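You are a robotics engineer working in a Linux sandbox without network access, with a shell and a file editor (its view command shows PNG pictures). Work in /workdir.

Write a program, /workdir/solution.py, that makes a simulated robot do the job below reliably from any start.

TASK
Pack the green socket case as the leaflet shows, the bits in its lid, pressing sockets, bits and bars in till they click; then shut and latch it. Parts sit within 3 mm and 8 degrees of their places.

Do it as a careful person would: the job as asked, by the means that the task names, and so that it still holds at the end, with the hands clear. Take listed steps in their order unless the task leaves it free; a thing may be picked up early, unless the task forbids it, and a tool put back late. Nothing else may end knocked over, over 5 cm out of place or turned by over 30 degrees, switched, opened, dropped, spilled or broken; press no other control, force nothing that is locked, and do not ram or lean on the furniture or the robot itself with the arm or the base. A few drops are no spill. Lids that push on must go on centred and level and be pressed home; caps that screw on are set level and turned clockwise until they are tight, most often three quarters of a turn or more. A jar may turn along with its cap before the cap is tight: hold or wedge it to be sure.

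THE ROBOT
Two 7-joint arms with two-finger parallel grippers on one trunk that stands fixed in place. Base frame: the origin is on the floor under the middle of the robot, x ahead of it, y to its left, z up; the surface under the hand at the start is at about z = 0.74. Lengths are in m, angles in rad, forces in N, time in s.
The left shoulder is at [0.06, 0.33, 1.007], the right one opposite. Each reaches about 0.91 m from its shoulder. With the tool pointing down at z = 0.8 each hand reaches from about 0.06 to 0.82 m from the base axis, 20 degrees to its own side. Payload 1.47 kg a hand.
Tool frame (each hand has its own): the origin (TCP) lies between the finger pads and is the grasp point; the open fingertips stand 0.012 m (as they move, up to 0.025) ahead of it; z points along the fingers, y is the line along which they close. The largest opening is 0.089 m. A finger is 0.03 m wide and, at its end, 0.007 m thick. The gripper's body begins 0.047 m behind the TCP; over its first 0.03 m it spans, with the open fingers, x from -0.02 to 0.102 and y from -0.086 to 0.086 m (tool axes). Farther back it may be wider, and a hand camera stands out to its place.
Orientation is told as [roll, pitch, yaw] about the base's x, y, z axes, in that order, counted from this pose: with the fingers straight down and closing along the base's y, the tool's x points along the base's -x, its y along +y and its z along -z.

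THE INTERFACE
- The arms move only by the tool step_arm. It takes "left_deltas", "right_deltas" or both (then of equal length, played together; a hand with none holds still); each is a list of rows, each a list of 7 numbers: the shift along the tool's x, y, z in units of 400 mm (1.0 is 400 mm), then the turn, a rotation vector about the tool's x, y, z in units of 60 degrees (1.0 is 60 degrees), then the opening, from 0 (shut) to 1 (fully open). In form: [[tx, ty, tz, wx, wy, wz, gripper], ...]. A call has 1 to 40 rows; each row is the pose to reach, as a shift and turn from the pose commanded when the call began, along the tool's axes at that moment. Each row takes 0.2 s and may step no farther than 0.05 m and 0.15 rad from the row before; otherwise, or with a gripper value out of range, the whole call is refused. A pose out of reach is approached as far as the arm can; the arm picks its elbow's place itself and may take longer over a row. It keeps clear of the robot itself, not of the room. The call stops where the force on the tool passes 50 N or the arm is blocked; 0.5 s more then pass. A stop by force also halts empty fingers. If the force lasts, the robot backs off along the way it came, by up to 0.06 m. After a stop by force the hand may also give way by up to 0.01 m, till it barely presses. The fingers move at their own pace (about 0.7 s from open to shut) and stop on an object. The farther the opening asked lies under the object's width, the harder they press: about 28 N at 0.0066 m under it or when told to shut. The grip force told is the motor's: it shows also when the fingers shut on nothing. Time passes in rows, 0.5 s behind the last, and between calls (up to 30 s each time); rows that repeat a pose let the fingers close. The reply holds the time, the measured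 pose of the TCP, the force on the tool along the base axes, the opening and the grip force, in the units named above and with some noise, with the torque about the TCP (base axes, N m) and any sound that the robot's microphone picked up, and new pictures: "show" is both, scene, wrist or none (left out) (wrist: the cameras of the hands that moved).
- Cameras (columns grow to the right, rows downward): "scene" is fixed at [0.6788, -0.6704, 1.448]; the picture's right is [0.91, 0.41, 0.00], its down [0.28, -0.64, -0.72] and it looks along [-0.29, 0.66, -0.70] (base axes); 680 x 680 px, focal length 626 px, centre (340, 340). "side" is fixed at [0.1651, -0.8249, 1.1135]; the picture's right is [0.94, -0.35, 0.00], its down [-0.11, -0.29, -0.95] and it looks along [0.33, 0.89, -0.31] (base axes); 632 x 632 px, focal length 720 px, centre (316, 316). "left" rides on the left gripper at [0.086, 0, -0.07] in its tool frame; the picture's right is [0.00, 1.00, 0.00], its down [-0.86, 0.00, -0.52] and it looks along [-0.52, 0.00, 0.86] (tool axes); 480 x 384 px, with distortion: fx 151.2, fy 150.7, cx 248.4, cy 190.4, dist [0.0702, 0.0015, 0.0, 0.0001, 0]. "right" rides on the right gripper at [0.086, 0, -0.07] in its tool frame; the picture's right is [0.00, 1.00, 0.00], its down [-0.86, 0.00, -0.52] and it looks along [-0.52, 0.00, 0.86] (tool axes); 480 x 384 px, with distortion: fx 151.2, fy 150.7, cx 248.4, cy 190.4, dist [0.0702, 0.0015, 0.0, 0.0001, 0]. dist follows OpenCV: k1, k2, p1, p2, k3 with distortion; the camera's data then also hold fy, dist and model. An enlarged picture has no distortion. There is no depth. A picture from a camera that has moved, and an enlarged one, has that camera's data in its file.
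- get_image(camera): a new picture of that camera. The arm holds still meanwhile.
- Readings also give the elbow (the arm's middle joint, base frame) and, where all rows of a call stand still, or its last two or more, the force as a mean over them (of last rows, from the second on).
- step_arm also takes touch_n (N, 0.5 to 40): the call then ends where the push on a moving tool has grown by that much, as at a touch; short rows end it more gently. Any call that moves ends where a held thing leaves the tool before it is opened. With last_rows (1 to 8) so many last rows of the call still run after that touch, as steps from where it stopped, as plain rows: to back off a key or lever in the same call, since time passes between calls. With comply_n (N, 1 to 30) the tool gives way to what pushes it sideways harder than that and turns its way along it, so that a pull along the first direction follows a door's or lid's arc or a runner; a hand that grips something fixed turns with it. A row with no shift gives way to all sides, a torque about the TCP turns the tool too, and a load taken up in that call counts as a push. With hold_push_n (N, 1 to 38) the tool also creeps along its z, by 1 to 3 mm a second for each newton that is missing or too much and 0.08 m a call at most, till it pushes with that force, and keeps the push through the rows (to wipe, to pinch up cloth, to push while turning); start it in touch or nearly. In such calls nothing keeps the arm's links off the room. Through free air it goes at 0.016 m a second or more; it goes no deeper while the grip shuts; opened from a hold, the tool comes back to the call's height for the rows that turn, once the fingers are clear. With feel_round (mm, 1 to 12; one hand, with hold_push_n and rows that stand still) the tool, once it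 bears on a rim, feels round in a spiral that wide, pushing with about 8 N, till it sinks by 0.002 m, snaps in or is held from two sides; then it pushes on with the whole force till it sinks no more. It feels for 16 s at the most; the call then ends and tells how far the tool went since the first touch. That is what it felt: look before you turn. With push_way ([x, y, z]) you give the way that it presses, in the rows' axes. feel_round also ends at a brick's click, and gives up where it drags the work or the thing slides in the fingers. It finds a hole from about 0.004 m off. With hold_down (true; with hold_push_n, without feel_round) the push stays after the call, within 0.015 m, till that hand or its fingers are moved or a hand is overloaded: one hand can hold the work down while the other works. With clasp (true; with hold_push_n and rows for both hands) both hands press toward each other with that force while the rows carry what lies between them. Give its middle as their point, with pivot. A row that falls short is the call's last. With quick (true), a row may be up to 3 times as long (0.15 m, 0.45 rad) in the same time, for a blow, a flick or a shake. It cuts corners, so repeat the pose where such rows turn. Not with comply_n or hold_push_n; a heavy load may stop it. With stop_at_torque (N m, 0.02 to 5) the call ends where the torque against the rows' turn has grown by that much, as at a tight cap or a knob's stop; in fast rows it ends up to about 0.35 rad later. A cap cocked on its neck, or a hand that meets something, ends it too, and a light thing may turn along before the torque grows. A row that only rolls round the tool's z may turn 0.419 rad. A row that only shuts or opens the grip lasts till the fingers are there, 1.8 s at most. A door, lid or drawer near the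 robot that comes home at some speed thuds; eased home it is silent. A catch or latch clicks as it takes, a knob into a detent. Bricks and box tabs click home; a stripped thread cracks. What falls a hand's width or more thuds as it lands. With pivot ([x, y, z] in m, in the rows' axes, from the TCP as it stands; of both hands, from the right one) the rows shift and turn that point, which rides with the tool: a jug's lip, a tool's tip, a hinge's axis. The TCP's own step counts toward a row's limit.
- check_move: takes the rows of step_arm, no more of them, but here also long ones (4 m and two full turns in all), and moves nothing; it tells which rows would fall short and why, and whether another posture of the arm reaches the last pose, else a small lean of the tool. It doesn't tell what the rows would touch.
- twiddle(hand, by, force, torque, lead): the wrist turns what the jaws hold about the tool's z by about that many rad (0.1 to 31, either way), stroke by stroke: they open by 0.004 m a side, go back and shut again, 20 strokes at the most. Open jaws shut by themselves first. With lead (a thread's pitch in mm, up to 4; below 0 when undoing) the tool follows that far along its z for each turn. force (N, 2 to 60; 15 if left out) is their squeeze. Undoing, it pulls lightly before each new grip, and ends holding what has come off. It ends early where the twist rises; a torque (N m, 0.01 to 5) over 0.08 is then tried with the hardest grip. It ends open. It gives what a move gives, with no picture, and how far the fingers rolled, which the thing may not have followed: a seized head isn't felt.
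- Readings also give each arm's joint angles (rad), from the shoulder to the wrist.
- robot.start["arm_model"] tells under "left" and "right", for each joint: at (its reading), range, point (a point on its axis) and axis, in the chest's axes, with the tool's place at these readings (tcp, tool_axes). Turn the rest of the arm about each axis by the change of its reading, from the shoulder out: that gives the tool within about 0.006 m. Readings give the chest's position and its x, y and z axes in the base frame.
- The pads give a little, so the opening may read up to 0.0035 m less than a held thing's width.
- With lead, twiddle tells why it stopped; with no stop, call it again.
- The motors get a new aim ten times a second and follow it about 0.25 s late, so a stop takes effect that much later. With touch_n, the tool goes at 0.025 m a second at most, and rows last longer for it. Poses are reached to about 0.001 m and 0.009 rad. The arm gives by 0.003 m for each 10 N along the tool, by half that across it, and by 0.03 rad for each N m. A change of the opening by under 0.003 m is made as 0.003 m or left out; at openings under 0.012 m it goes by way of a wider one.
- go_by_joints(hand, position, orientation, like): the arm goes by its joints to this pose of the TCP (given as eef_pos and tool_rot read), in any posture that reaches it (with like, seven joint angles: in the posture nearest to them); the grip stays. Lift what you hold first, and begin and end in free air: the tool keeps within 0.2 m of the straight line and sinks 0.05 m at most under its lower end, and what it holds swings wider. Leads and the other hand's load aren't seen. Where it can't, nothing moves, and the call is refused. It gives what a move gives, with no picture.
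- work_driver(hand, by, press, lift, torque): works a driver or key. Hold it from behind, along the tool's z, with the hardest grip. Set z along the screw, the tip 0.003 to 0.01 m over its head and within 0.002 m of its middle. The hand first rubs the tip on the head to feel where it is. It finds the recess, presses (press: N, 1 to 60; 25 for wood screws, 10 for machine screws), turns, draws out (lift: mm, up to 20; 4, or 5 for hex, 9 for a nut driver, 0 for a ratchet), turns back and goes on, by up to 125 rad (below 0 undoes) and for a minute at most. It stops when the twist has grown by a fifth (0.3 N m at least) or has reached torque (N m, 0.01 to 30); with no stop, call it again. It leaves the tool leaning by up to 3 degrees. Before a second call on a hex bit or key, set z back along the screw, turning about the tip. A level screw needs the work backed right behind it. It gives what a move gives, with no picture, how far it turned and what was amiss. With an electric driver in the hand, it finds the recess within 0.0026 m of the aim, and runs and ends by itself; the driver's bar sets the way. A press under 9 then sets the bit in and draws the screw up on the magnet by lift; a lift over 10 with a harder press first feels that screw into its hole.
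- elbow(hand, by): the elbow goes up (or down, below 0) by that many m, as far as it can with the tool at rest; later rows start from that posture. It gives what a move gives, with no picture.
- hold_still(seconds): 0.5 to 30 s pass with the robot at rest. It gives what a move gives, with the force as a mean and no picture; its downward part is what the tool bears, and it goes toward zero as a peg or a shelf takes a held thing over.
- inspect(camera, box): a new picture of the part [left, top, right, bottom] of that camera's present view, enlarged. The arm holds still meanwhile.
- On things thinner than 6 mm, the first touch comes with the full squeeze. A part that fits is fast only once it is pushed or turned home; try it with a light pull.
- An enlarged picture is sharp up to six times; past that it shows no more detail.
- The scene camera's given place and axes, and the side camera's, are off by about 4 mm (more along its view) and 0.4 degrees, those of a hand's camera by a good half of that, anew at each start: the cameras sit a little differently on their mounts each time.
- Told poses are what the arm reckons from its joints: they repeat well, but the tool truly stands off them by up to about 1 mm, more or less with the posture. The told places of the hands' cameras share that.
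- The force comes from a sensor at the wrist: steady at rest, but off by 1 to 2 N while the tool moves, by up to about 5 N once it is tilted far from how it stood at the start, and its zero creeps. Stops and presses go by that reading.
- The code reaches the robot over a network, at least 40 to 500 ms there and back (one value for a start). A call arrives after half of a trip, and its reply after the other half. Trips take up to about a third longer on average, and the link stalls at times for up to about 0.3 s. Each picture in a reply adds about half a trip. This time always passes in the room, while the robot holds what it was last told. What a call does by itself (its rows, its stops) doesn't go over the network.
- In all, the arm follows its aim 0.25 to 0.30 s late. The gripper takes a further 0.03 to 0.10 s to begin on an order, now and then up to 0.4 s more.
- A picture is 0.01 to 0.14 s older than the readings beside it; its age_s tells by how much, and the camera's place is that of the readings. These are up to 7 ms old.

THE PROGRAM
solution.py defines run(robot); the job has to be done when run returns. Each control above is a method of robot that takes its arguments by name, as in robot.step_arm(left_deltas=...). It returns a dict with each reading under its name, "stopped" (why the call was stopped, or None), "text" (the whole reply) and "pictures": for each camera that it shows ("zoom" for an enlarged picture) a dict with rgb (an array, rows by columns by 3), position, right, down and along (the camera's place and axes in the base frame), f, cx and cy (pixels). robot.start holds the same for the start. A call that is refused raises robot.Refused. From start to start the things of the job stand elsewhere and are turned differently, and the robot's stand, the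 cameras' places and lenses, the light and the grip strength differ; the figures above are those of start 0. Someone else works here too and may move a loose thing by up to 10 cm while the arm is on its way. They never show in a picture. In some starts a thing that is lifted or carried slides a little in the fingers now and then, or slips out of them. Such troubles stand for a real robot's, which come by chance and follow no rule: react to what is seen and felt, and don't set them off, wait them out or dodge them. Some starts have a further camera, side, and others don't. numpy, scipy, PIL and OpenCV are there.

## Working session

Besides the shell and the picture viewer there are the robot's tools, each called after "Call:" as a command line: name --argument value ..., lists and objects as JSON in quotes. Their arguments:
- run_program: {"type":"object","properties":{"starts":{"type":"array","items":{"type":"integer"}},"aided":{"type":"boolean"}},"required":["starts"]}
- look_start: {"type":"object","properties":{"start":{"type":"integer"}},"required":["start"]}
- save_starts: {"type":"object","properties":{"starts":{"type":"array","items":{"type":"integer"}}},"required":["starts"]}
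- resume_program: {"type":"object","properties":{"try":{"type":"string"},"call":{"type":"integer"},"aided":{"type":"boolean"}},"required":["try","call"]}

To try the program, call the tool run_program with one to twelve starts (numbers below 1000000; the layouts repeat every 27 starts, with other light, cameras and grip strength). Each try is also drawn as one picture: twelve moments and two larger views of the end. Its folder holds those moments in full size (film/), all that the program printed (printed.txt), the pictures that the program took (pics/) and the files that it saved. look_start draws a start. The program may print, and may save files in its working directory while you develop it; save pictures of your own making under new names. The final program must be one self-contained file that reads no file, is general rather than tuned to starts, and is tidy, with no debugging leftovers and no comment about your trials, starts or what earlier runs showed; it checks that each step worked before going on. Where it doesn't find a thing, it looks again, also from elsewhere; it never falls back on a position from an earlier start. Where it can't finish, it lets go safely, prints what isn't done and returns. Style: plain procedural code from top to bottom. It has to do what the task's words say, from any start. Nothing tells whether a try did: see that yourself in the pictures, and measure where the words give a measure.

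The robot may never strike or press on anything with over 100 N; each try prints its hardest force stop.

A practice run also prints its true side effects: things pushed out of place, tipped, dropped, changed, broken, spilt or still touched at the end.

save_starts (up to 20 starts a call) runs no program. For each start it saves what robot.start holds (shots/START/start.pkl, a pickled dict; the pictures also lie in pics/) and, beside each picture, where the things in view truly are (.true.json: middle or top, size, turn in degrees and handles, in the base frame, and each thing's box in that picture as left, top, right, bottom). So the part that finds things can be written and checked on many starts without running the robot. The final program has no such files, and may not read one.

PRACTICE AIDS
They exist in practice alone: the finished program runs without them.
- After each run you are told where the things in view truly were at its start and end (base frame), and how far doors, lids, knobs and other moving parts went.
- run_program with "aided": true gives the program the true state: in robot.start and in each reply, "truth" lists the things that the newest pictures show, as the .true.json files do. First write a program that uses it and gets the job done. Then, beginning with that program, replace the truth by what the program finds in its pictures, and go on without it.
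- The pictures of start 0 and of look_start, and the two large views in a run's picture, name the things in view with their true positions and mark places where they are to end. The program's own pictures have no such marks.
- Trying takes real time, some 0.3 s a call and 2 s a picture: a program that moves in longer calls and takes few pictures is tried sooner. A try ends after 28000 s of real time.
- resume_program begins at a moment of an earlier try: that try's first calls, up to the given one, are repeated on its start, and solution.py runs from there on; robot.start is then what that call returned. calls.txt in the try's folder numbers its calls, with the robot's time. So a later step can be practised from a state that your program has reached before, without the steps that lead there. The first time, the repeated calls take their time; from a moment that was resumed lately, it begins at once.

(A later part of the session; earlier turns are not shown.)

Call:
run_program --starts '[142,143,144,147,148,149,150,151,152,154]'

```text
start 142: the program ran to its end; ended at 1349 s after 952 calls; force stops 0; side effects: none; picture: runs/024_start142/film.png
truly, at the start (base frame, m): green socket case middle [0.439, -0.1, 0.753], turned -90.0 degrees; large ratchet middle [0.626, -0.346, 0.753], turned -94.0 degrees; ten millimetre socket middle [0.483, 0.138, 0.748], turned 152.0 degrees; eleven millimetre socket middle [0.529, 0.1, 0.749], turned 91.0 degrees; twelve millimetre socket middle [0.407, 0.138, 0.749], turned 81.0 degrees; thirteen millimetre socket middle [0.522, 0.205, 0.75], turned -56.0 degrees; fourteen millimetre socket middle [0.584, 0.087, 0.75], turned -5.0 degrees; fifteen millimetre socket middle [0.454, 0.231, 0.751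], turned 151.0 degrees; seventeen millimetre socket middle [0.715, -0.01, 0.752], turned 114.0 degrees; nineteen millimetre socket middle [0.717, 0.249, 0.755], turned -177.0 degrees; red bit socket middle [0.501, -0.351, 0.749], turned -177.0 degrees; orange bit socket middle [0.504, -0.298, 0.749], turned 95.0 degrees; yellow bit socket middle [0.374, -0.468, 0.749], turned 63.0 degrees; green bit socket middle [0.401, -0.303, 0.749], turned 10.0 degrees; blue bit socket middle [0.391, -0.391, 0.749], turned -144.0 degrees; purple bit socket middle [0.327, -0.356, 0.749], turned 93.0 degrees
truly, at the end (base frame, m): green socket case middle [0.435, -0.1, 0.753], turned -90.0 degrees; large ratchet middle [0.39, -0.106, 0.759], turned -91.0 degrees; ten millimetre socket middle [0.485, 0.01, 0.76], turned -28.0 degrees; eleven millimetre socket middle [0.484, -0.02, 0.76], turned -90.0 degrees; twelve millimetre socket middle [0.484, -0.051, 0.76], turned -100.0 degrees; thirteen millimetre socket middle [0.484, -0.082, 0.76], turned 124.0 degrees; fourteen millimetre socket middle [0.484, -0.113, 0.76], turned 146.0 degrees; fifteen millimetre socket middle [0.483, -0.144, 0.76], turned -27.0 degrees; seventeen millimetre socket middle [0.483, -0.175, 0.76], turned -68.0 degrees; nineteen millimetre socket middle [0.483, -0.207, 0.76], turned -178.0 degrees; red bit socket middle [0.438, 0.005, 0.777], turned 89.0 degrees; orange bit socket middle [0.437, -0.03, 0.777], turned 90.0 degrees; yellow bit socket middle [0.437, -0.065, 0.777], turned 91.0 degrees; green bit socket middle [0.437, -0.1, 0.777], turned 90.0 degrees; blue bit socket middle [0.436, -0.135, 0.777], turned 90.0 degrees; purple bit socket middle [0.436, -0.17, 0.777], turned 90.0 degrees
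Setback with the 19 mm socket: the 19 mm socket is not where it was
Setback with the 19 mm socket: the 19 mm socket is not where it was
Setback with the 19 mm socket: the 19 mm socket is not where it was
The case is packed, shut and latched.

start 143: the program ran to its end; ended at 1284 s after 968 calls; force stops 1, the hardest at 50 N; side effects: none; picture: runs/024_start143/film.png
truly, at the start (base frame, m): green socket case middle [0.45, -0.041, 0.753], turned -87.0 degrees; large ratchet middle [0.629, -0.316, 0.753], turned -95.0 degrees; ten millimetre socket middle [0.482, 0.245, 0.748], turned -149.0 degrees; eleven millimetre socket middle [0.614, 0.201, 0.749], turned -86.0 degrees; twelve millimetre socket middle [0.508, 0.14, 0.749], turned -72.0 degrees; thirteen millimetre socket middle [0.493, 0.299, 0.75], turned -119.0 degrees; fourteen millimetre socket middle [0.722, 0.085, 0.75], turned -44.0 degrees; fifteen millimetre socket middle [0.358, 0.174, 0.751], turned 172.0 degrees; seventeen millimetre socket middle [0.703, 0.167, 0.752], turned 51.0 degrees; nineteen millimetre socket middle [0.395, 0.227, 0.755], turned 116.0 degrees; red bit socket middle [0.435, -0.377, 0.749], turned 55.0 degrees; orange bit socket middle [0.501, -0.41, 0.749], turned -31.0 degrees; yellow bit socket middle [0.409, -0.323, 0.749], turned -81.0 degrees; green bit socket middle [0.495, -0.229, 0.749], turned -65.0 degrees; blue bit socket middle [0.335, -0.191, 0.749], turned -175.0 degrees; purple bit socket middle [0.406, -0.269, 0.749], turned -156.0 degrees
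truly, at the end (base frame, m): green socket case middle [0.448, -0.041, 0.753], turned -87.0 degrees; large ratchet middle [0.403, -0.049, 0.759], turned -87.0 degrees; ten millimetre socket middle [0.491, 0.072, 0.76], turned 152.0 degrees; eleven millimetre socket middle [0.492, 0.041, 0.76], turned 95.0 degrees; twelve millimetre socket middle [0.494, 0.011, 0.76], turned 110.0 degrees; thirteen millimetre socket middle [0.496, -0.02, 0.76], turned 64.0 degrees; fourteen millimetre socket middle [0.497, -0.051, 0.76], turned 108.0 degrees; fifteen millimetre socket middle [0.499, -0.082, 0.76], turned -68.0 degrees; seventeen millimetre socket middle [0.5, -0.113, 0.76], turned 32.0 degrees; nineteen millimetre socket middle [0.502, -0.145, 0.761], turned 119.0 degrees; red bit socket middle [0.444, 0.064, 0.777], turned 92.0 degrees; orange bit socket middle [0.446, 0.029, 0.777], turned 94.0 degrees; yellow bit socket middle [0.448, -0.006, 0.777], turned 93.0 degrees; green bit socket middle [0.45, -0.041, 0.777], turned 93.0 degrees; blue bit socket middle [0.451, -0.076, 0.777], turned 92.0 degrees; purple bit socket middle [0.453, -0.111, 0.777], turned 93.0 degrees
Setback with the 12 mm socket: the fingers met something over the 12 mm socket
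Setback with the 17 mm socket: the left hand was stopped: stopped in row 5 (left hand): the held thing left the tool; the commanded pose is now the measured one
Setback with the white bit: the right hand was stopped: stopped in row 5 (right hand): the held thing left the tool; the commanded pose is now the measured one
The case is packed, shut and latched.

start 144: the program ran to its end; ended at 2505 s after 1600 calls; force stops 2, the hardest at 50 N; side effects: none; picture: runs/024_start144/film.png
truly, at the start (base frame, m): green socket case middle [0.502, 0.024, 0.753], turned -87.0 degrees; large ratchet middle [0.673, -0.291, 0.753], turned -93.0 degrees; ten millimetre socket middle [0.368, 0.119, 0.748], turned -160.0 degrees; eleven millimetre socket middle [0.635, 0.333, 0.749], turned 117.0 degrees; twelve millimetre socket middle [0.701, 0.309, 0.749], turned -174.0 degrees; thirteen millimetre socket middle [0.58, 0.211, 0.75], turned 162.0 degrees; fourteen millimetre socket middle [0.387, -0.01, 0.75], turned 64.0 degrees; fifteen millimetre socket middle [0.499, 0.25, 0.751], turned -23.0 degrees; seventeen millimetre socket middle [0.39, 0.264, 0.752], turned -60.0 degrees; nineteen millimetre socket middle [0.379, 0.362, 0.755], turned -41.0 degrees; red bit socket middle [0.417, -0.185, 0.749], turned -135.0 degrees; orange bit socket middle [0.457, -0.289, 0.749], turned -44.0 degrees; yellow bit socket middle [0.379, -0.086, 0.749], turned -29.0 degrees; green bit socket middle [0.59, -0.26, 0.749], turned 5.0 degrees; blue bit socket middle [0.535, -0.22, 0.749], turned 82.0 degrees; purple bit socket middle [0.467, -0.21, 0.749], turned -178.0 degrees
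truly, at the end (base frame, m): green socket case middle [0.496, 0.027, 0.753], turned -87.0 degrees; large ratchet middle [0.451, 0.018, 0.759], turned -88.0 degrees; ten millimetre socket middle [0.539, 0.139, 0.76], turned 54.0 degrees; eleven millimetre socket middle [0.541, 0.108, 0.76], turned -62.0 degrees; twelve millimetre socket middle [0.542, 0.078, 0.76], turned 67.0 degrees; thirteen millimetre socket middle [0.544, 0.047, 0.76], turned -46.0 degrees; fourteen millimetre socket middle [0.545, 0.016, 0.76], turned -87.0 degrees; fifteen millimetre socket middle [0.546, -0.015, 0.76], turned 99.0 degrees; seventeen millimetre socket middle [0.548, -0.046, 0.76], turned 158.0 degrees; nineteen millimetre socket middle [0.549, -0.078, 0.76], turned -39.0 degrees; red bit socket middle [0.649, 0.139, 0.757], turned 93.0 degrees; orange bit socket middle [0.65, 0.104, 0.757], turned 93.0 degrees; yellow bit socket middle [0.652, 0.069, 0.757], turned 91.0 degrees; green bit socket middle [0.653, 0.034, 0.757], turned 93.0 degrees; blue bit socket middle [0.655, -0.001, 0.757], turned 93.0 degrees; purple bit socket middle [0.657, -0.036, 0.757], turned 93.0 degrees
Setback with the 14 mm socket: the 14 mm socket is not where it was
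Setback with the 17 mm socket: the 17 mm socket has not gone home
Setback with the 17 mm socket: the 17 mm socket has not gone home
Setback with the long bar: the long bar is not where it was
Setback with the long bar: the fingers met something over the long bar
Setback with the long bar: the long bar is not where it was
Setback with the long bar: the long bar is not where it was
Setback with the long bar: the long bar is not where it was
Setback with the short bar: the right hand was stopped: stopped in row 5 (right hand): the held thing left the tool; the commanded pose is now the measured one
Setback with the long bar: the long bar is not where it was
Setback with the long bar: the long bar is not in view
Setback with the long bar: the long bar is not where it was
Setback with the long bar: the long bar is not in view
Setback with the long bar: the long bar is not in view
Setback with the long bar: the long bar is not where it was
Setback with the long bar: the long bar is not in view
Setback with the long bar: the long bar is not in view
Setback with the long bar: the long bar is not where it was
Setback with the long bar: the long bar is not in view
Not done: the case is still open, and these are not packed: long bar

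start 147: the program ran to its end; ended at 1418 s after 1084 calls; force stops 1, the hardest at 50 N; side effects: none; picture: runs/024_start147/film.png
truly, at the start (base frame, m): green socket case middle [0.412, 0.048, 0.753], turned -92.0 degrees; large ratchet middle [0.556, -0.198, 0.753], turned -83.0 degrees; ten millimetre socket middle [0.34, 0.383, 0.748], turned -174.0 degrees; eleven millimetre socket middle [0.59, 0.304, 0.749], turned -132.0 degrees; twelve millimetre socket middle [0.367, 0.227, 0.749], turned 161.0 degrees; thirteen millimetre socket middle [0.316, 0.263, 0.75], turned -20.0 degrees; fourteen millimetre socket middle [0.596, 0.244, 0.75], turned 30.0 degrees; fifteen millimetre socket middle [0.654, 0.212, 0.751], turned -48.0 degrees; seventeen millimetre socket middle [0.493, 0.223, 0.752], turned 38.0 degrees; nineteen millimetre socket middle [0.43, 0.229, 0.755], turned 7.0 degrees; red bit socket middle [0.458, -0.151, 0.749], turned -102.0 degrees; orange bit socket middle [0.388, -0.126, 0.749], turned 80.0 degrees; yellow bit socket middle [0.292, 0.06, 0.749], turned 19.0 degrees; green bit socket middle [0.322, -0.178, 0.749], turned -157.0 degrees; blue bit socket middle [0.381, -0.301, 0.749], turned 49.0 degrees; purple bit socket middle [0.514, -0.358, 0.749], turned -58.0 degrees
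truly, at the end (base frame, m): green socket case middle [0.41, 0.049, 0.753], turned -91.0 degrees; large ratchet middle [0.364, 0.045, 0.759], turned -91.0 degrees; ten millimetre socket middle [0.461, 0.158, 0.76], turned -80.0 degrees; eleven millimetre socket middle [0.46, 0.128, 0.761], turned 44.0 degrees; twelve millimetre socket middle [0.459, 0.097, 0.76], turned -51.0 degrees; thirteen millimetre socket middle [0.459, 0.066, 0.76], turned 157.0 degrees; fourteen millimetre socket middle [0.458, 0.035, 0.76], turned -56.0 degrees; fifteen millimetre socket middle [0.457, 0.004, 0.76], turned 149.0 degrees; seventeen millimetre socket middle [0.456, -0.027, 0.76], turned -144.0 degrees; nineteen millimetre socket middle [0.456, -0.059, 0.76], turned 6.0 degrees; red bit socket middle [0.414, 0.154, 0.777], turned 89.0 degrees; orange bit socket middle [0.413, 0.119, 0.777], turned 90.0 degrees; yellow bit socket middle [0.412, 0.084, 0.777], turned 87.0 degrees; green bit socket middle [0.411, 0.049, 0.777], turned 87.0 degrees; blue bit socket middle [0.41, 0.014, 0.777], turned 87.0 degrees; purple bit socket middle [0.41, -0.021, 0.777], turned 89.0 degrees
Setback with the 10 mm socket: the right hand was stopped: the arm fell short
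Setback with the 10 mm socket: the right hand was stopped: the arm fell short
Setback with the 13 mm socket: the fingers did not close on the 13 mm socket
Setback with the 13 mm socket: the 13 mm socket is not where it was
Setback with the 13 mm socket: the left hand was stopped: stopped in row 4 (left hand): the held thing left the tool; the commanded pose is now the measured one
Setback with the 14 mm socket: the left hand was stopped: stopped in row 5 (left hand): the held thing left the tool; the commanded pose is now the measured one
Setback with the 15 mm socket: the right hand was stopped: stopped in row 10 (right hand): the held thing left the tool; the commanded pose is now the measured one
The case is packed, shut and latched.

start 148: the program ran to its end; ended at 1426 s after 1145 calls; force stops 1, the hardest at 50 N; side effects: none; picture: runs/024_start148/film.png
truly, at the start (base frame, m): green socket case middle [0.464, -0.054, 0.753], turned -101.0 degrees; large ratchet middle [0.621, -0.325, 0.753], turned -97.0 degrees; ten millimetre socket middle [0.724, 0.171, 0.748], turned 142.0 degrees; eleven millimetre socket middle [0.589, 0.234, 0.749], turned 120.0 degrees; twelve millimetre socket middle [0.639, 0.206, 0.749], turned 158.0 degrees; thirteen millimetre socket middle [0.589, 0.285, 0.75], turned 80.0 degrees; fourteen millimetre socket middle [0.327, -0.123, 0.75], turned 36.0 degrees; fifteen millimetre socket middle [0.534, 0.143, 0.751], turned -79.0 degrees; seventeen millimetre socket middle [0.335, 0.043, 0.752], turned -80.0 degrees; nineteen millimetre socket middle [0.521, 0.274, 0.755], turned 21.0 degrees; red bit socket middle [0.746, -0.151, 0.749], turned 134.0 degrees; orange bit socket middle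 [0.386, -0.471, 0.749], turned 79.0 degrees; yellow bit socket middle [0.543, -0.427, 0.749], turned -58.0 degrees; green bit socket middle [0.44, -0.313, 0.749], turned 174.0 degrees; blue bit socket middle [0.38, -0.373, 0.749], turned -41.0 degrees; purple bit socket middle [0.504, -0.336, 0.749], turned 84.0 degrees
truly, at the end (base frame, m): green socket case middle [0.461, -0.051, 0.753], turned -100.0 degrees; large ratchet middle [0.415, -0.05, 0.759], turned -100.0 degrees; ten millimetre socket middle [0.527, 0.049, 0.76], turned -52.0 degrees; eleven millimetre socket middle [0.522, 0.019, 0.76], turned 56.0 degrees; twelve millimetre socket middle [0.517, -0.011, 0.76], turned -13.0 degrees; thirteen millimetre socket middle [0.512, -0.042, 0.76], turned -93.0 degrees; fourteen millimetre socket middle [0.506, -0.072, 0.76], turned -169.0 degrees; fifteen millimetre socket middle [0.501, -0.103, 0.76], turned 103.0 degrees; seventeen millimetre socket middle [0.496, -0.134, 0.76], turned 132.0 degrees; nineteen millimetre socket middle [0.49, -0.165, 0.76], turned 26.0 degrees; red bit socket middle [0.48, 0.052, 0.777], turned 80.0 degrees; orange bit socket middle [0.474, 0.017, 0.777], turned 81.0 degrees; yellow bit socket middle [0.468, -0.017, 0.777], turned 80.0 degrees; green bit socket middle [0.462, -0.052, 0.777], turned 80.0 degrees; blue bit socket middle [0.456, -0.086, 0.777], turned 80.0 degrees; purple bit socket middle [0.45, -0.121, 0.777], turned 81.0 degrees
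Setback with the 10 mm socket: the 10 mm socket has not gone home
Setback with the 10 mm socket: the fingers met something over the 10 mm socket
Setback with the 10 mm socket: the 10 mm socket has slid in the fingers
Setback with the 10 mm socket: the 10 mm socket has not gone home
Setback with the 10 mm socket: the 10 mm socket has slid in the fingers
Setback with the 11 mm socket: the fingers did not close on the 11 mm socket
Setback with the 11 mm socket: the 11 mm socket is not where it was
Setback with the 12 mm socket: the 12 mm socket has not gone home
The case is packed, shut and latched.

start 149: the program ran to its end; ended at 1303 s after 1015 calls; force stops 0; side effects: none; picture: runs/024_start149/film.png
truly, at the start (base frame, m): green socket case middle [0.508, 0.04, 0.753], turned -93.0 degrees; large ratchet middle [0.677, -0.262, 0.753], turned -94.0 degrees; ten millimetre socket middle [0.383, 0.049, 0.748], turned -120.0 degrees; eleven millimetre socket middle [0.572, 0.331, 0.749], turned 137.0 degrees; twelve millimetre socket middle [0.546, 0.269, 0.749], turned -133.0 degrees; thirteen millimetre socket middle [0.622, 0.243, 0.75], turned 93.0 degrees; fourteen millimetre socket middle [0.629, 0.369, 0.75], turned 89.0 degrees; fifteen millimetre socket middle [0.392, 0.214, 0.751], turned 11.0 degrees; seventeen millimetre socket middle [0.75, 0.231, 0.752], turned 129.0 degrees; nineteen millimetre socket middle [0.461, 0.266, 0.755], turned -12.0 degrees; red bit socket middle [0.547, -0.345, 0.749], turned -78.0 degrees; orange bit socket middle [0.524, -0.166, 0.749], turned -3.0 degrees; yellow bit socket middle [0.408, -0.29, 0.749], turned -104.0 degrees; green bit socket middle [0.579, -0.273, 0.749], turned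 9.0 degrees; blue bit socket middle [0.398, -0.152, 0.749], turned 23.0 degrees; purple bit socket middle [0.502, -0.249, 0.749], turned -152.0 degrees
truly, at the end (base frame, m): green socket case middle [0.505, 0.04, 0.753], turned -93.0 degrees; large ratchet middle [0.46, 0.037, 0.759], turned -93.0 degrees; ten millimetre socket middle [0.56, 0.147, 0.76], turned 58.0 degrees; eleven millimetre socket middle [0.558, 0.117, 0.76], turned -75.0 degrees; twelve millimetre socket middle [0.556, 0.085, 0.761], turned 43.0 degrees; thirteen millimetre socket middle [0.554, 0.056, 0.76], turned -91.0 degrees; fourteen millimetre socket middle [0.552, 0.025, 0.76], turned -94.0 degrees; fifteen millimetre socket middle [0.551, -0.007, 0.76], turned 156.0 degrees; seventeen millimetre socket middle [0.549, -0.038, 0.76], turned -53.0 degrees; nineteen millimetre socket middle [0.547, -0.07, 0.76], turned -15.0 degrees; red bit socket middle [0.513, 0.145, 0.777], turned 87.0 degrees; orange bit socket middle [0.51, 0.11, 0.777], turned 86.0 degrees; yellow bit socket middle [0.508, 0.075, 0.777], turned 86.0 degrees; green bit socket middle [0.506, 0.04, 0.777], turned 86.0 degrees; blue bit socket middle [0.504, 0.005, 0.777], turned 86.0 degrees; purple bit socket middle [0.502, -0.03, 0.777], turned 86.0 degrees
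Setback with the 10 mm socket: the wall is not in view
Setback with the 14 mm socket: the left hand was stopped: stopped in row 16 (left hand): the held thing left the tool; the commanded pose is now the measured one
Setback with the 17 mm socket: the left hand was stopped: stopped in row 16 (left hand): the held thing left the tool; the commanded pose is now the measured one
Setback with the 17 mm socket: the left hand was stopped: stopped in row 5 (left hand): the held thing left the tool; the commanded pose is now the measured one
The case is packed, shut and latched.

start 150: the program ran to its end; ended at 1173 s after 870 calls; force stops 2, the hardest at 50 N; side effects: none; picture: runs/024_start150/film.png
truly, at the start (base frame, m): green socket case middle [0.465, 0.115, 0.753], turned -96.0 degrees; large ratchet middle [0.602, -0.164, 0.753], turned -94.0 degrees; ten millimetre socket middle [0.565, 0.291, 0.748], turned 87.0 degrees; eleven millimetre socket middle [0.503, 0.327, 0.749], turned -21.0 degrees; twelve millimetre socket middle [0.491, 0.383, 0.749], turned 43.0 degrees; thirteen millimetre socket middle [0.439, 0.482, 0.75], turned 144.0 degrees; fourteen millimetre socket middle [0.366, 0.292, 0.75], turned -24.0 degrees; fifteen millimetre socket middle [0.721, 0.315, 0.751], turned -132.0 degrees; seventeen millimetre socket middle [0.437, 0.376, 0.752], turned 173.0 degrees; nineteen millimetre socket middle [0.347, 0.449, 0.755], turned 93.0 degrees; red bit socket middle [0.514, -0.266, 0.749], turned -27.0 degrees; orange bit socket middle [0.363, -0.082, 0.749], turned 79.0 degrees; yellow bit socket middle [0.337, 0.015, 0.749], turned -8.0 degrees; green bit socket middle [0.44, -0.234, 0.749], turned -60.0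 degrees; blue bit socket middle [0.418, -0.129, 0.749], turned 104.0 degrees; purple bit socket middle [0.352, -0.207, 0.749], turned -159.0 degrees
truly, at the end (base frame, m): green socket case middle [0.464, 0.115, 0.753], turned -96.0 degrees; large ratchet middle [0.418, 0.114, 0.759], turned -96.0 degrees; ten millimetre socket middle [0.524, 0.219, 0.76], turned -98.0 degrees; eleven millimetre socket middle [0.52, 0.189, 0.76], turned 94.0 degrees; twelve millimetre socket middle [0.517, 0.159, 0.76], turned -114.0 degrees; thirteen millimetre socket middle [0.514, 0.128, 0.76], turned -73.0 degrees; fourteen millimetre socket middle [0.511, 0.097, 0.76], turned 89.0 degrees; fifteen millimetre socket middle [0.507, 0.066, 0.76], turned 44.0 degrees; seventeen millimetre socket middle [0.504, 0.035, 0.76], turned 45.0 degrees; nineteen millimetre socket middle [0.501, 0.003, 0.76], turned 86.0 degrees; red bit socket middle [0.476, 0.219, 0.777], turned 83.0 degrees; orange bit socket middle [0.473, 0.184, 0.777], turned 84.0 degrees; yellow bit socket middle [0.469, 0.15, 0.777], turned 83.0 degrees; green bit socket middle [0.465, 0.115, 0.777], turned 84.0 degrees; blue bit socket middle [0.462, 0.08, 0.777], turned 83.0 degrees; purple bit socket middle [0.458, 0.045, 0.777], turned 85.0 degrees
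Setback with the white bit: the white bit has slid in the fingers
The case is packed, shut and latched.

start 151: the program ran to its end; ended at 1335 s after 785 calls; force stops 1, the hardest at 50 N; side effects: none; picture: runs/024_start151/film.png
truly, at the start (base frame, m): green socket case middle [0.439, -0.05, 0.753], turned -90.0 degrees; large ratchet middle [0.595, -0.37, 0.753], turned -86.0 degrees; ten millimetre socket middle [0.388, 0.183, 0.748], turned 90.0 degrees; eleven millimetre socket middle [0.594, 0.107, 0.749], turned 80.0 degrees; twelve millimetre socket middle [0.71, 0.058, 0.749], turned -24.0 degrees; thirteen millimetre socket middle [0.523, 0.318, 0.75], turned 113.0 degrees; fourteen millimetre socket middle [0.747, 0.155, 0.75], turned 169.0 degrees; fifteen millimetre socket middle [0.498, 0.179, 0.751], turned -168.0 degrees; seventeen millimetre socket middle [0.563, 0.164, 0.752], turned 117.0 degrees; nineteen millimetre socket middle [0.483, 0.122, 0.755], turned 165.0 degrees; red bit socket middle [0.367, -0.465, 0.749], turned 60.0 degrees; orange bit socket middle [0.481, -0.447, 0.749], turned 87.0 degrees; yellow bit socket middle [0.558, -0.218, 0.749], turned 83.0 degrees; green bit socket middle [0.424, -0.24, 0.749], turned 113.0 degrees; blue bit socket middle [0.344, -0.247, 0.749], turned -140.0 degrees; purple bit socket middle [0.456, -0.31, 0.749], turned 70.0 degrees
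truly, at the end (base frame, m): green socket case middle [0.437, -0.05, 0.753], turned -90.0 degrees; large ratchet middle [0.392, -0.056, 0.759], turned -90.0 degrees; ten millimetre socket middle [0.486, 0.06, 0.76], turned -117.0 degrees; eleven millimetre socket middle [0.486, 0.03, 0.76], turned -98.0 degrees; twelve millimetre socket middle [0.486, -0.001, 0.76], turned 156.0 degrees; thirteen millimetre socket middle [0.486, -0.031, 0.76], turned -68.0 degrees; fourteen millimetre socket middle [0.486, -0.062, 0.76], turned -12.0 degrees; fifteen millimetre socket middle [0.486, -0.094, 0.76], turned 72.0 degrees; seventeen millimetre socket middle [0.486, -0.125, 0.76], turned -90.0 degrees; nineteen millimetre socket middle [0.486, -0.157, 0.76], turned 165.0 degrees; red bit socket middle [0.439, 0.055, 0.777], turned 90.0 degrees; orange bit socket middle [0.439, 0.02, 0.777], turned 90.0 degrees; yellow bit socket middle [0.439, -0.015, 0.777], turned 89.0 degrees; green bit socket middle [0.439, -0.05, 0.777], turned 90.0 degrees; blue bit socket middle [0.439, -0.085, 0.777], turned 91.0 degrees; purple bit socket middle [0.439, -0.12, 0.777], turned 90.0 degrees
The case is packed, shut and latched.

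start 152: the program ran to its end; ended at 2220 s after 1669 calls; force stops 0; side effects: none; picture: runs/024_start152/film.png
truly, at the start (base frame, m): green socket case middle [0.437, -0.044, 0.753], turned -89.0 degrees; large ratchet middle [0.606, -0.338, 0.753], turned -84.0 degrees; ten millimetre socket middle [0.517, 0.196, 0.748], turned 97.0 degrees; eleven millimetre socket middle [0.332, -0.033, 0.749], turned 88.0 degrees; twelve millimetre socket middle [0.308, 0.007, 0.749], turned 53.0 degrees; thirteen millimetre socket middle [0.375, 0.211, 0.75], turned 20.0 degrees; fourteen millimetre socket middle [0.404, 0.148, 0.75], turned -54.0 degrees; fifteen millimetre socket middle [0.354, 0.161, 0.751], turned 6.0 degrees; seventeen millimetre socket middle [0.349, 0.328, 0.752], turned -156.0 degrees; nineteen millimetre socket middle [0.535, 0.315, 0.755], turned 132.0 degrees; red bit socket middle [0.462, -0.445, 0.749], turned 145.0 degrees; orange bit socket middle [0.523, -0.235, 0.749], turned -150.0 degrees; yellow bit socket middle [0.357, -0.227, 0.749], turned 90.0 degrees; green bit socket middle [0.478, -0.349, 0.749], turned -161.0 degrees; blue bit socket middle [0.373, -0.442, 0.749], turned -43.0 degrees; purple bit socket middle [0.431, -0.285, 0.749], turned 18.0 degrees
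truly, at the end (base frame, m): green socket case middle [0.435, -0.045, 0.753], turned -89.0 degrees; large ratchet middle [0.39, -0.051, 0.759], turned -89.0 degrees; ten millimetre socket middle [0.482, 0.066, 0.76], turned -82.0 degrees; eleven millimetre socket middle [0.482, 0.036, 0.76], turned -88.0 degrees; twelve millimetre socket middle [0.483, 0.005, 0.76], turned -157.0 degrees; thirteen millimetre socket middle [0.483, -0.025, 0.76], turned 170.0 degrees; fourteen millimetre socket middle [0.484, -0.056, 0.76], turned 162.0 degrees; fifteen millimetre socket middle [0.484, -0.088, 0.76], turned -171.0 degrees; seventeen millimetre socket middle [0.485, -0.119, 0.76], turned 123.0 degrees; nineteen millimetre socket middle [0.485, -0.151, 0.76], turned 134.0 degrees; red bit socket middle [0.435, 0.06, 0.777], turned 90.0 degrees; orange bit socket middle [0.436, 0.025, 0.777], turned 89.0 degrees; yellow bit socket middle [0.436, -0.01, 0.777], turned 89.0 degrees; green bit socket middle [0.437, -0.045, 0.777], turned 91.0 degrees; blue bit socket middle [0.437, -0.08, 0.777], turned 90.0 degrees; purple bit socket middle [0.438, -0.115, 0.777], turned 90.0 degrees
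Setback with the 14 mm socket: the left hand was stopped: stopped in row 5 (left hand): the held thing left the tool; the commanded pose is now the measured one
Setback with the 15 mm socket: the 15 mm socket has not gone home
Setback with the 15 mm socket: the 15 mm socket has not gone home
Setback with the 17 mm socket: the right hand was stopped: stopped in row 5 (right hand): the held thing left the tool; the commanded pose is now the measured one
Setback with the long bar: the fingers met something over the long bar
Setback with the long bar: the fingers met something over the long bar
Setback with the long bar: the fingers met something over the long bar
Setback with the long bar: the fingers met something over the long bar
Setback with the long bar: the fingers met something over the long bar
Setback with the short bar: the right hand was stopped: stopped in row 5 (right hand): the held thing left the tool; the commanded pose is now the measured one
Setback with the short bar: the right hand was stopped: stopped in row 5 (right hand): the held thing left the tool; the commanded pose is now the measured one
Setback with the long bar: the fingers met something over the long bar
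Setback with the long bar: the fingers met something over the long bar
Setback with the long bar: the fingers met something over the long bar
Setback with the long bar: the fingers met something over the long bar
Setback with the long bar: the fingers met something over the long bar
Setback with the long bar: the fingers met something over the long bar
The case is packed, shut and latched.

start 154: the program ran to its end; ended at 4140 s after 2764 calls; force stops 1, the hardest at 50 N; side effects: none; picture: runs/024_start154/film.png
truly, at the start (base frame, m): green socket case middle [0.429, -0.014, 0.753], turned -90.0 degrees; large ratchet middle [0.596, -0.372, 0.753], turned -94.0 degrees; ten millimetre socket middle [0.572, 0.158, 0.748], turned 160.0 degrees; eleven millimetre socket middle [0.407, 0.198, 0.749], turned 70.0 degrees; twelve millimetre socket middle [0.466, 0.24, 0.749], turned -29.0 degrees; thirteen millimetre socket middle [0.324, 0.269, 0.75], turned 177.0 degrees; fourteen millimetre socket middle [0.686, 0.241, 0.75], turned 19.0 degrees; fifteen millimetre socket middle [0.57, 0.34, 0.751], turned 61.0 degrees; seventeen millimetre socket middle [0.585, 0.205, 0.752], turned 72.0 degrees; nineteen millimetre socket middle [0.48, 0.191, 0.755], turned -123.0 degrees; red bit socket middle [0.524, -0.391, 0.749], turned 84.0 degrees; orange bit socket middle [0.58, -0.188, 0.749], turned 89.0 degrees; yellow bit socket middle [0.338, -0.206, 0.749], turned 128.0 degrees; green bit socket middle [0.502, -0.26, 0.749], turned -9.0 degrees; blue bit socket middle [0.431, -0.457, 0.749], turned -135.0 degrees; purple bit socket middle [0.329, -0.446, 0.749], turned 72.0 degrees
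truly, at the end (base frame, m): green socket case middle [0.431, -0.014, 0.753], turned -90.0 degrees; large ratchet middle [0.386, -0.02, 0.759], turned -90.0 degrees; ten millimetre socket middle [0.48, 0.096, 0.76], turned 67.0 degrees; eleven millimetre socket middle [0.48, 0.065, 0.76], turned -160.0 degrees; twelve millimetre socket middle [0.48, 0.035, 0.76], turned 93.0 degrees; thirteen millimetre socket middle [0.494, -0.017, 0.754], turned 180.0 degrees; fourteen millimetre socket middle [0.473, -0.225, 0.755], turned -135.0 degrees; fifteen millimetre socket middle [0.479, -0.058, 0.76], turned -118.0 degrees; seventeen millimetre socket middle [0.479, -0.09, 0.76], turned -108.0 degrees; nineteen millimetre socket middle [0.479, -0.121, 0.76], turned -123.0 degrees; red bit socket middle [0.589, 0.09, 0.757], turned 92.0 degrees; orange bit socket middle [0.589, 0.055, 0.757], turned 90.0 degrees; yellow bit socket middle [0.588, 0.02, 0.757], turned 91.0 degrees; green bit socket middle [0.588, -0.015, 0.757], turned 90.0 degrees; blue bit socket middle [0.588, -0.05, 0.757], turned -77.0 degrees; purple bit socket middle [0.588, -0.085, 0.757], turned 91.0 degrees
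with the 14 mm socket: the 14 mm socket does not go into its seat
Setback with the 14 mm socket: the 14 mm socket has slid in the fingers
Setback with the 14 mm socket: the 14 mm socket does not go into its seat
Setback with the 14 mm socket: the 14 mm socket has slid in the fingers
Setback with the 14 mm socket: the 14 mm socket has slid in the fingers
Setback with the blue bit: the right hand was stopped: stopped in row 5 (right hand): the held thing left the tool; the commanded pose is now the measured one
Setback with the blue bit: the right hand was stopped: stopped in row 10 (right hand): the held thing left the tool; the commanded pose is now the measured one
Setback with the 10 mm socket: the fingers met something over the 10 mm socket
Setback with the 10 mm socket: the fingers met something over the 10 mm socket
Setback with the 10 mm socket: the fingers met something over the 10 mm socket
Setback with the 10 mm socket: the fingers met something over the 10 mm socket
Setback with the 13 mm socket: the 13 mm socket is not where it was
Setback with the 13 mm socket: the 13 mm socket is not where it was
Setback with the 13 mm socket: the 13 mm socket is not where it was
Setback with the 13 mm socket: the 13 mm socket is not where it was
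Setback with the 13 mm socket: the 13 mm socket is not where it was
Setback with the 14 mm socket: the 14 mm socket has slid in the fingers
Setback with the 14 mm socket: the 14 mm socket does not go into its seat
Setback with the 14 mm socket: the 14 mm socket does not go into its seat
Setback with the 14 mm socket: the 14 mm socket does not go into its seat
Setback with the 14 mm socket: the 14 mm socket has slid in the fingers
Setback with the 13 mm socket: the 13 mm socket is not where it was
Setback with the 13 mm socket: the 13 mm socket is not where it was
Setback with the 13 mm socket: the 13 mm socket is not where it was
Setback with the 13 mm socket: there is no way to take the 13 mm socket
Setback with the 13 mm socket: there is no way to take the 13 mm socket
Setback with the 14 mm socket: the 14 mm socket does not go into its seat
Setback with the 14 mm socket: the 14 mm socket does not go into its seat
Setback with the 14 mm socket: the 14 mm socket does not go into its seat
Setback with the 14 mm socket: the 14 mm socket does not go into its seat
Setback with the 14 mm socket: the 14 mm socket has slid in the fingers
Not done: the case is still open, and these are not packed: 13 mm socket, 14 mm socket
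```

```bash
cd /workdir && ls && ls runs | tail -30 && wc -l src/*.py
```

```text
build.py
dev
exp
log.txt
pics
runs
shots
solution.py
src
start0
tmp
018_start112
018_start113
018_start114
018_start115
018_start116
018_start117
018_start118
018_start119
019_start135
019_start136
019_start138
019_start139
019_start141
019_start145
019_start146
019_start153
020_start135
021_start135
022_start135
023_start135
024_start142
024_start143
024_start144
024_start147
024_start148
024_start149
024_start150
024_start151
024_start152
024_start154
   92 src/10_geometry.py
  121 src/20_arm.py
  120 src/30_pictures.py
  119 src/35_fit.py
  169 src/40_things.py
  213 src/45_finding.py
  211 src/50_clear.py
  150 src/55_looking.py
  163 src/60_planning.py
  134 src/70_handling.py
  160 src/75_seating.py
  190 src/80_closing.py
  108 src/90_main.py
 1950 total
```

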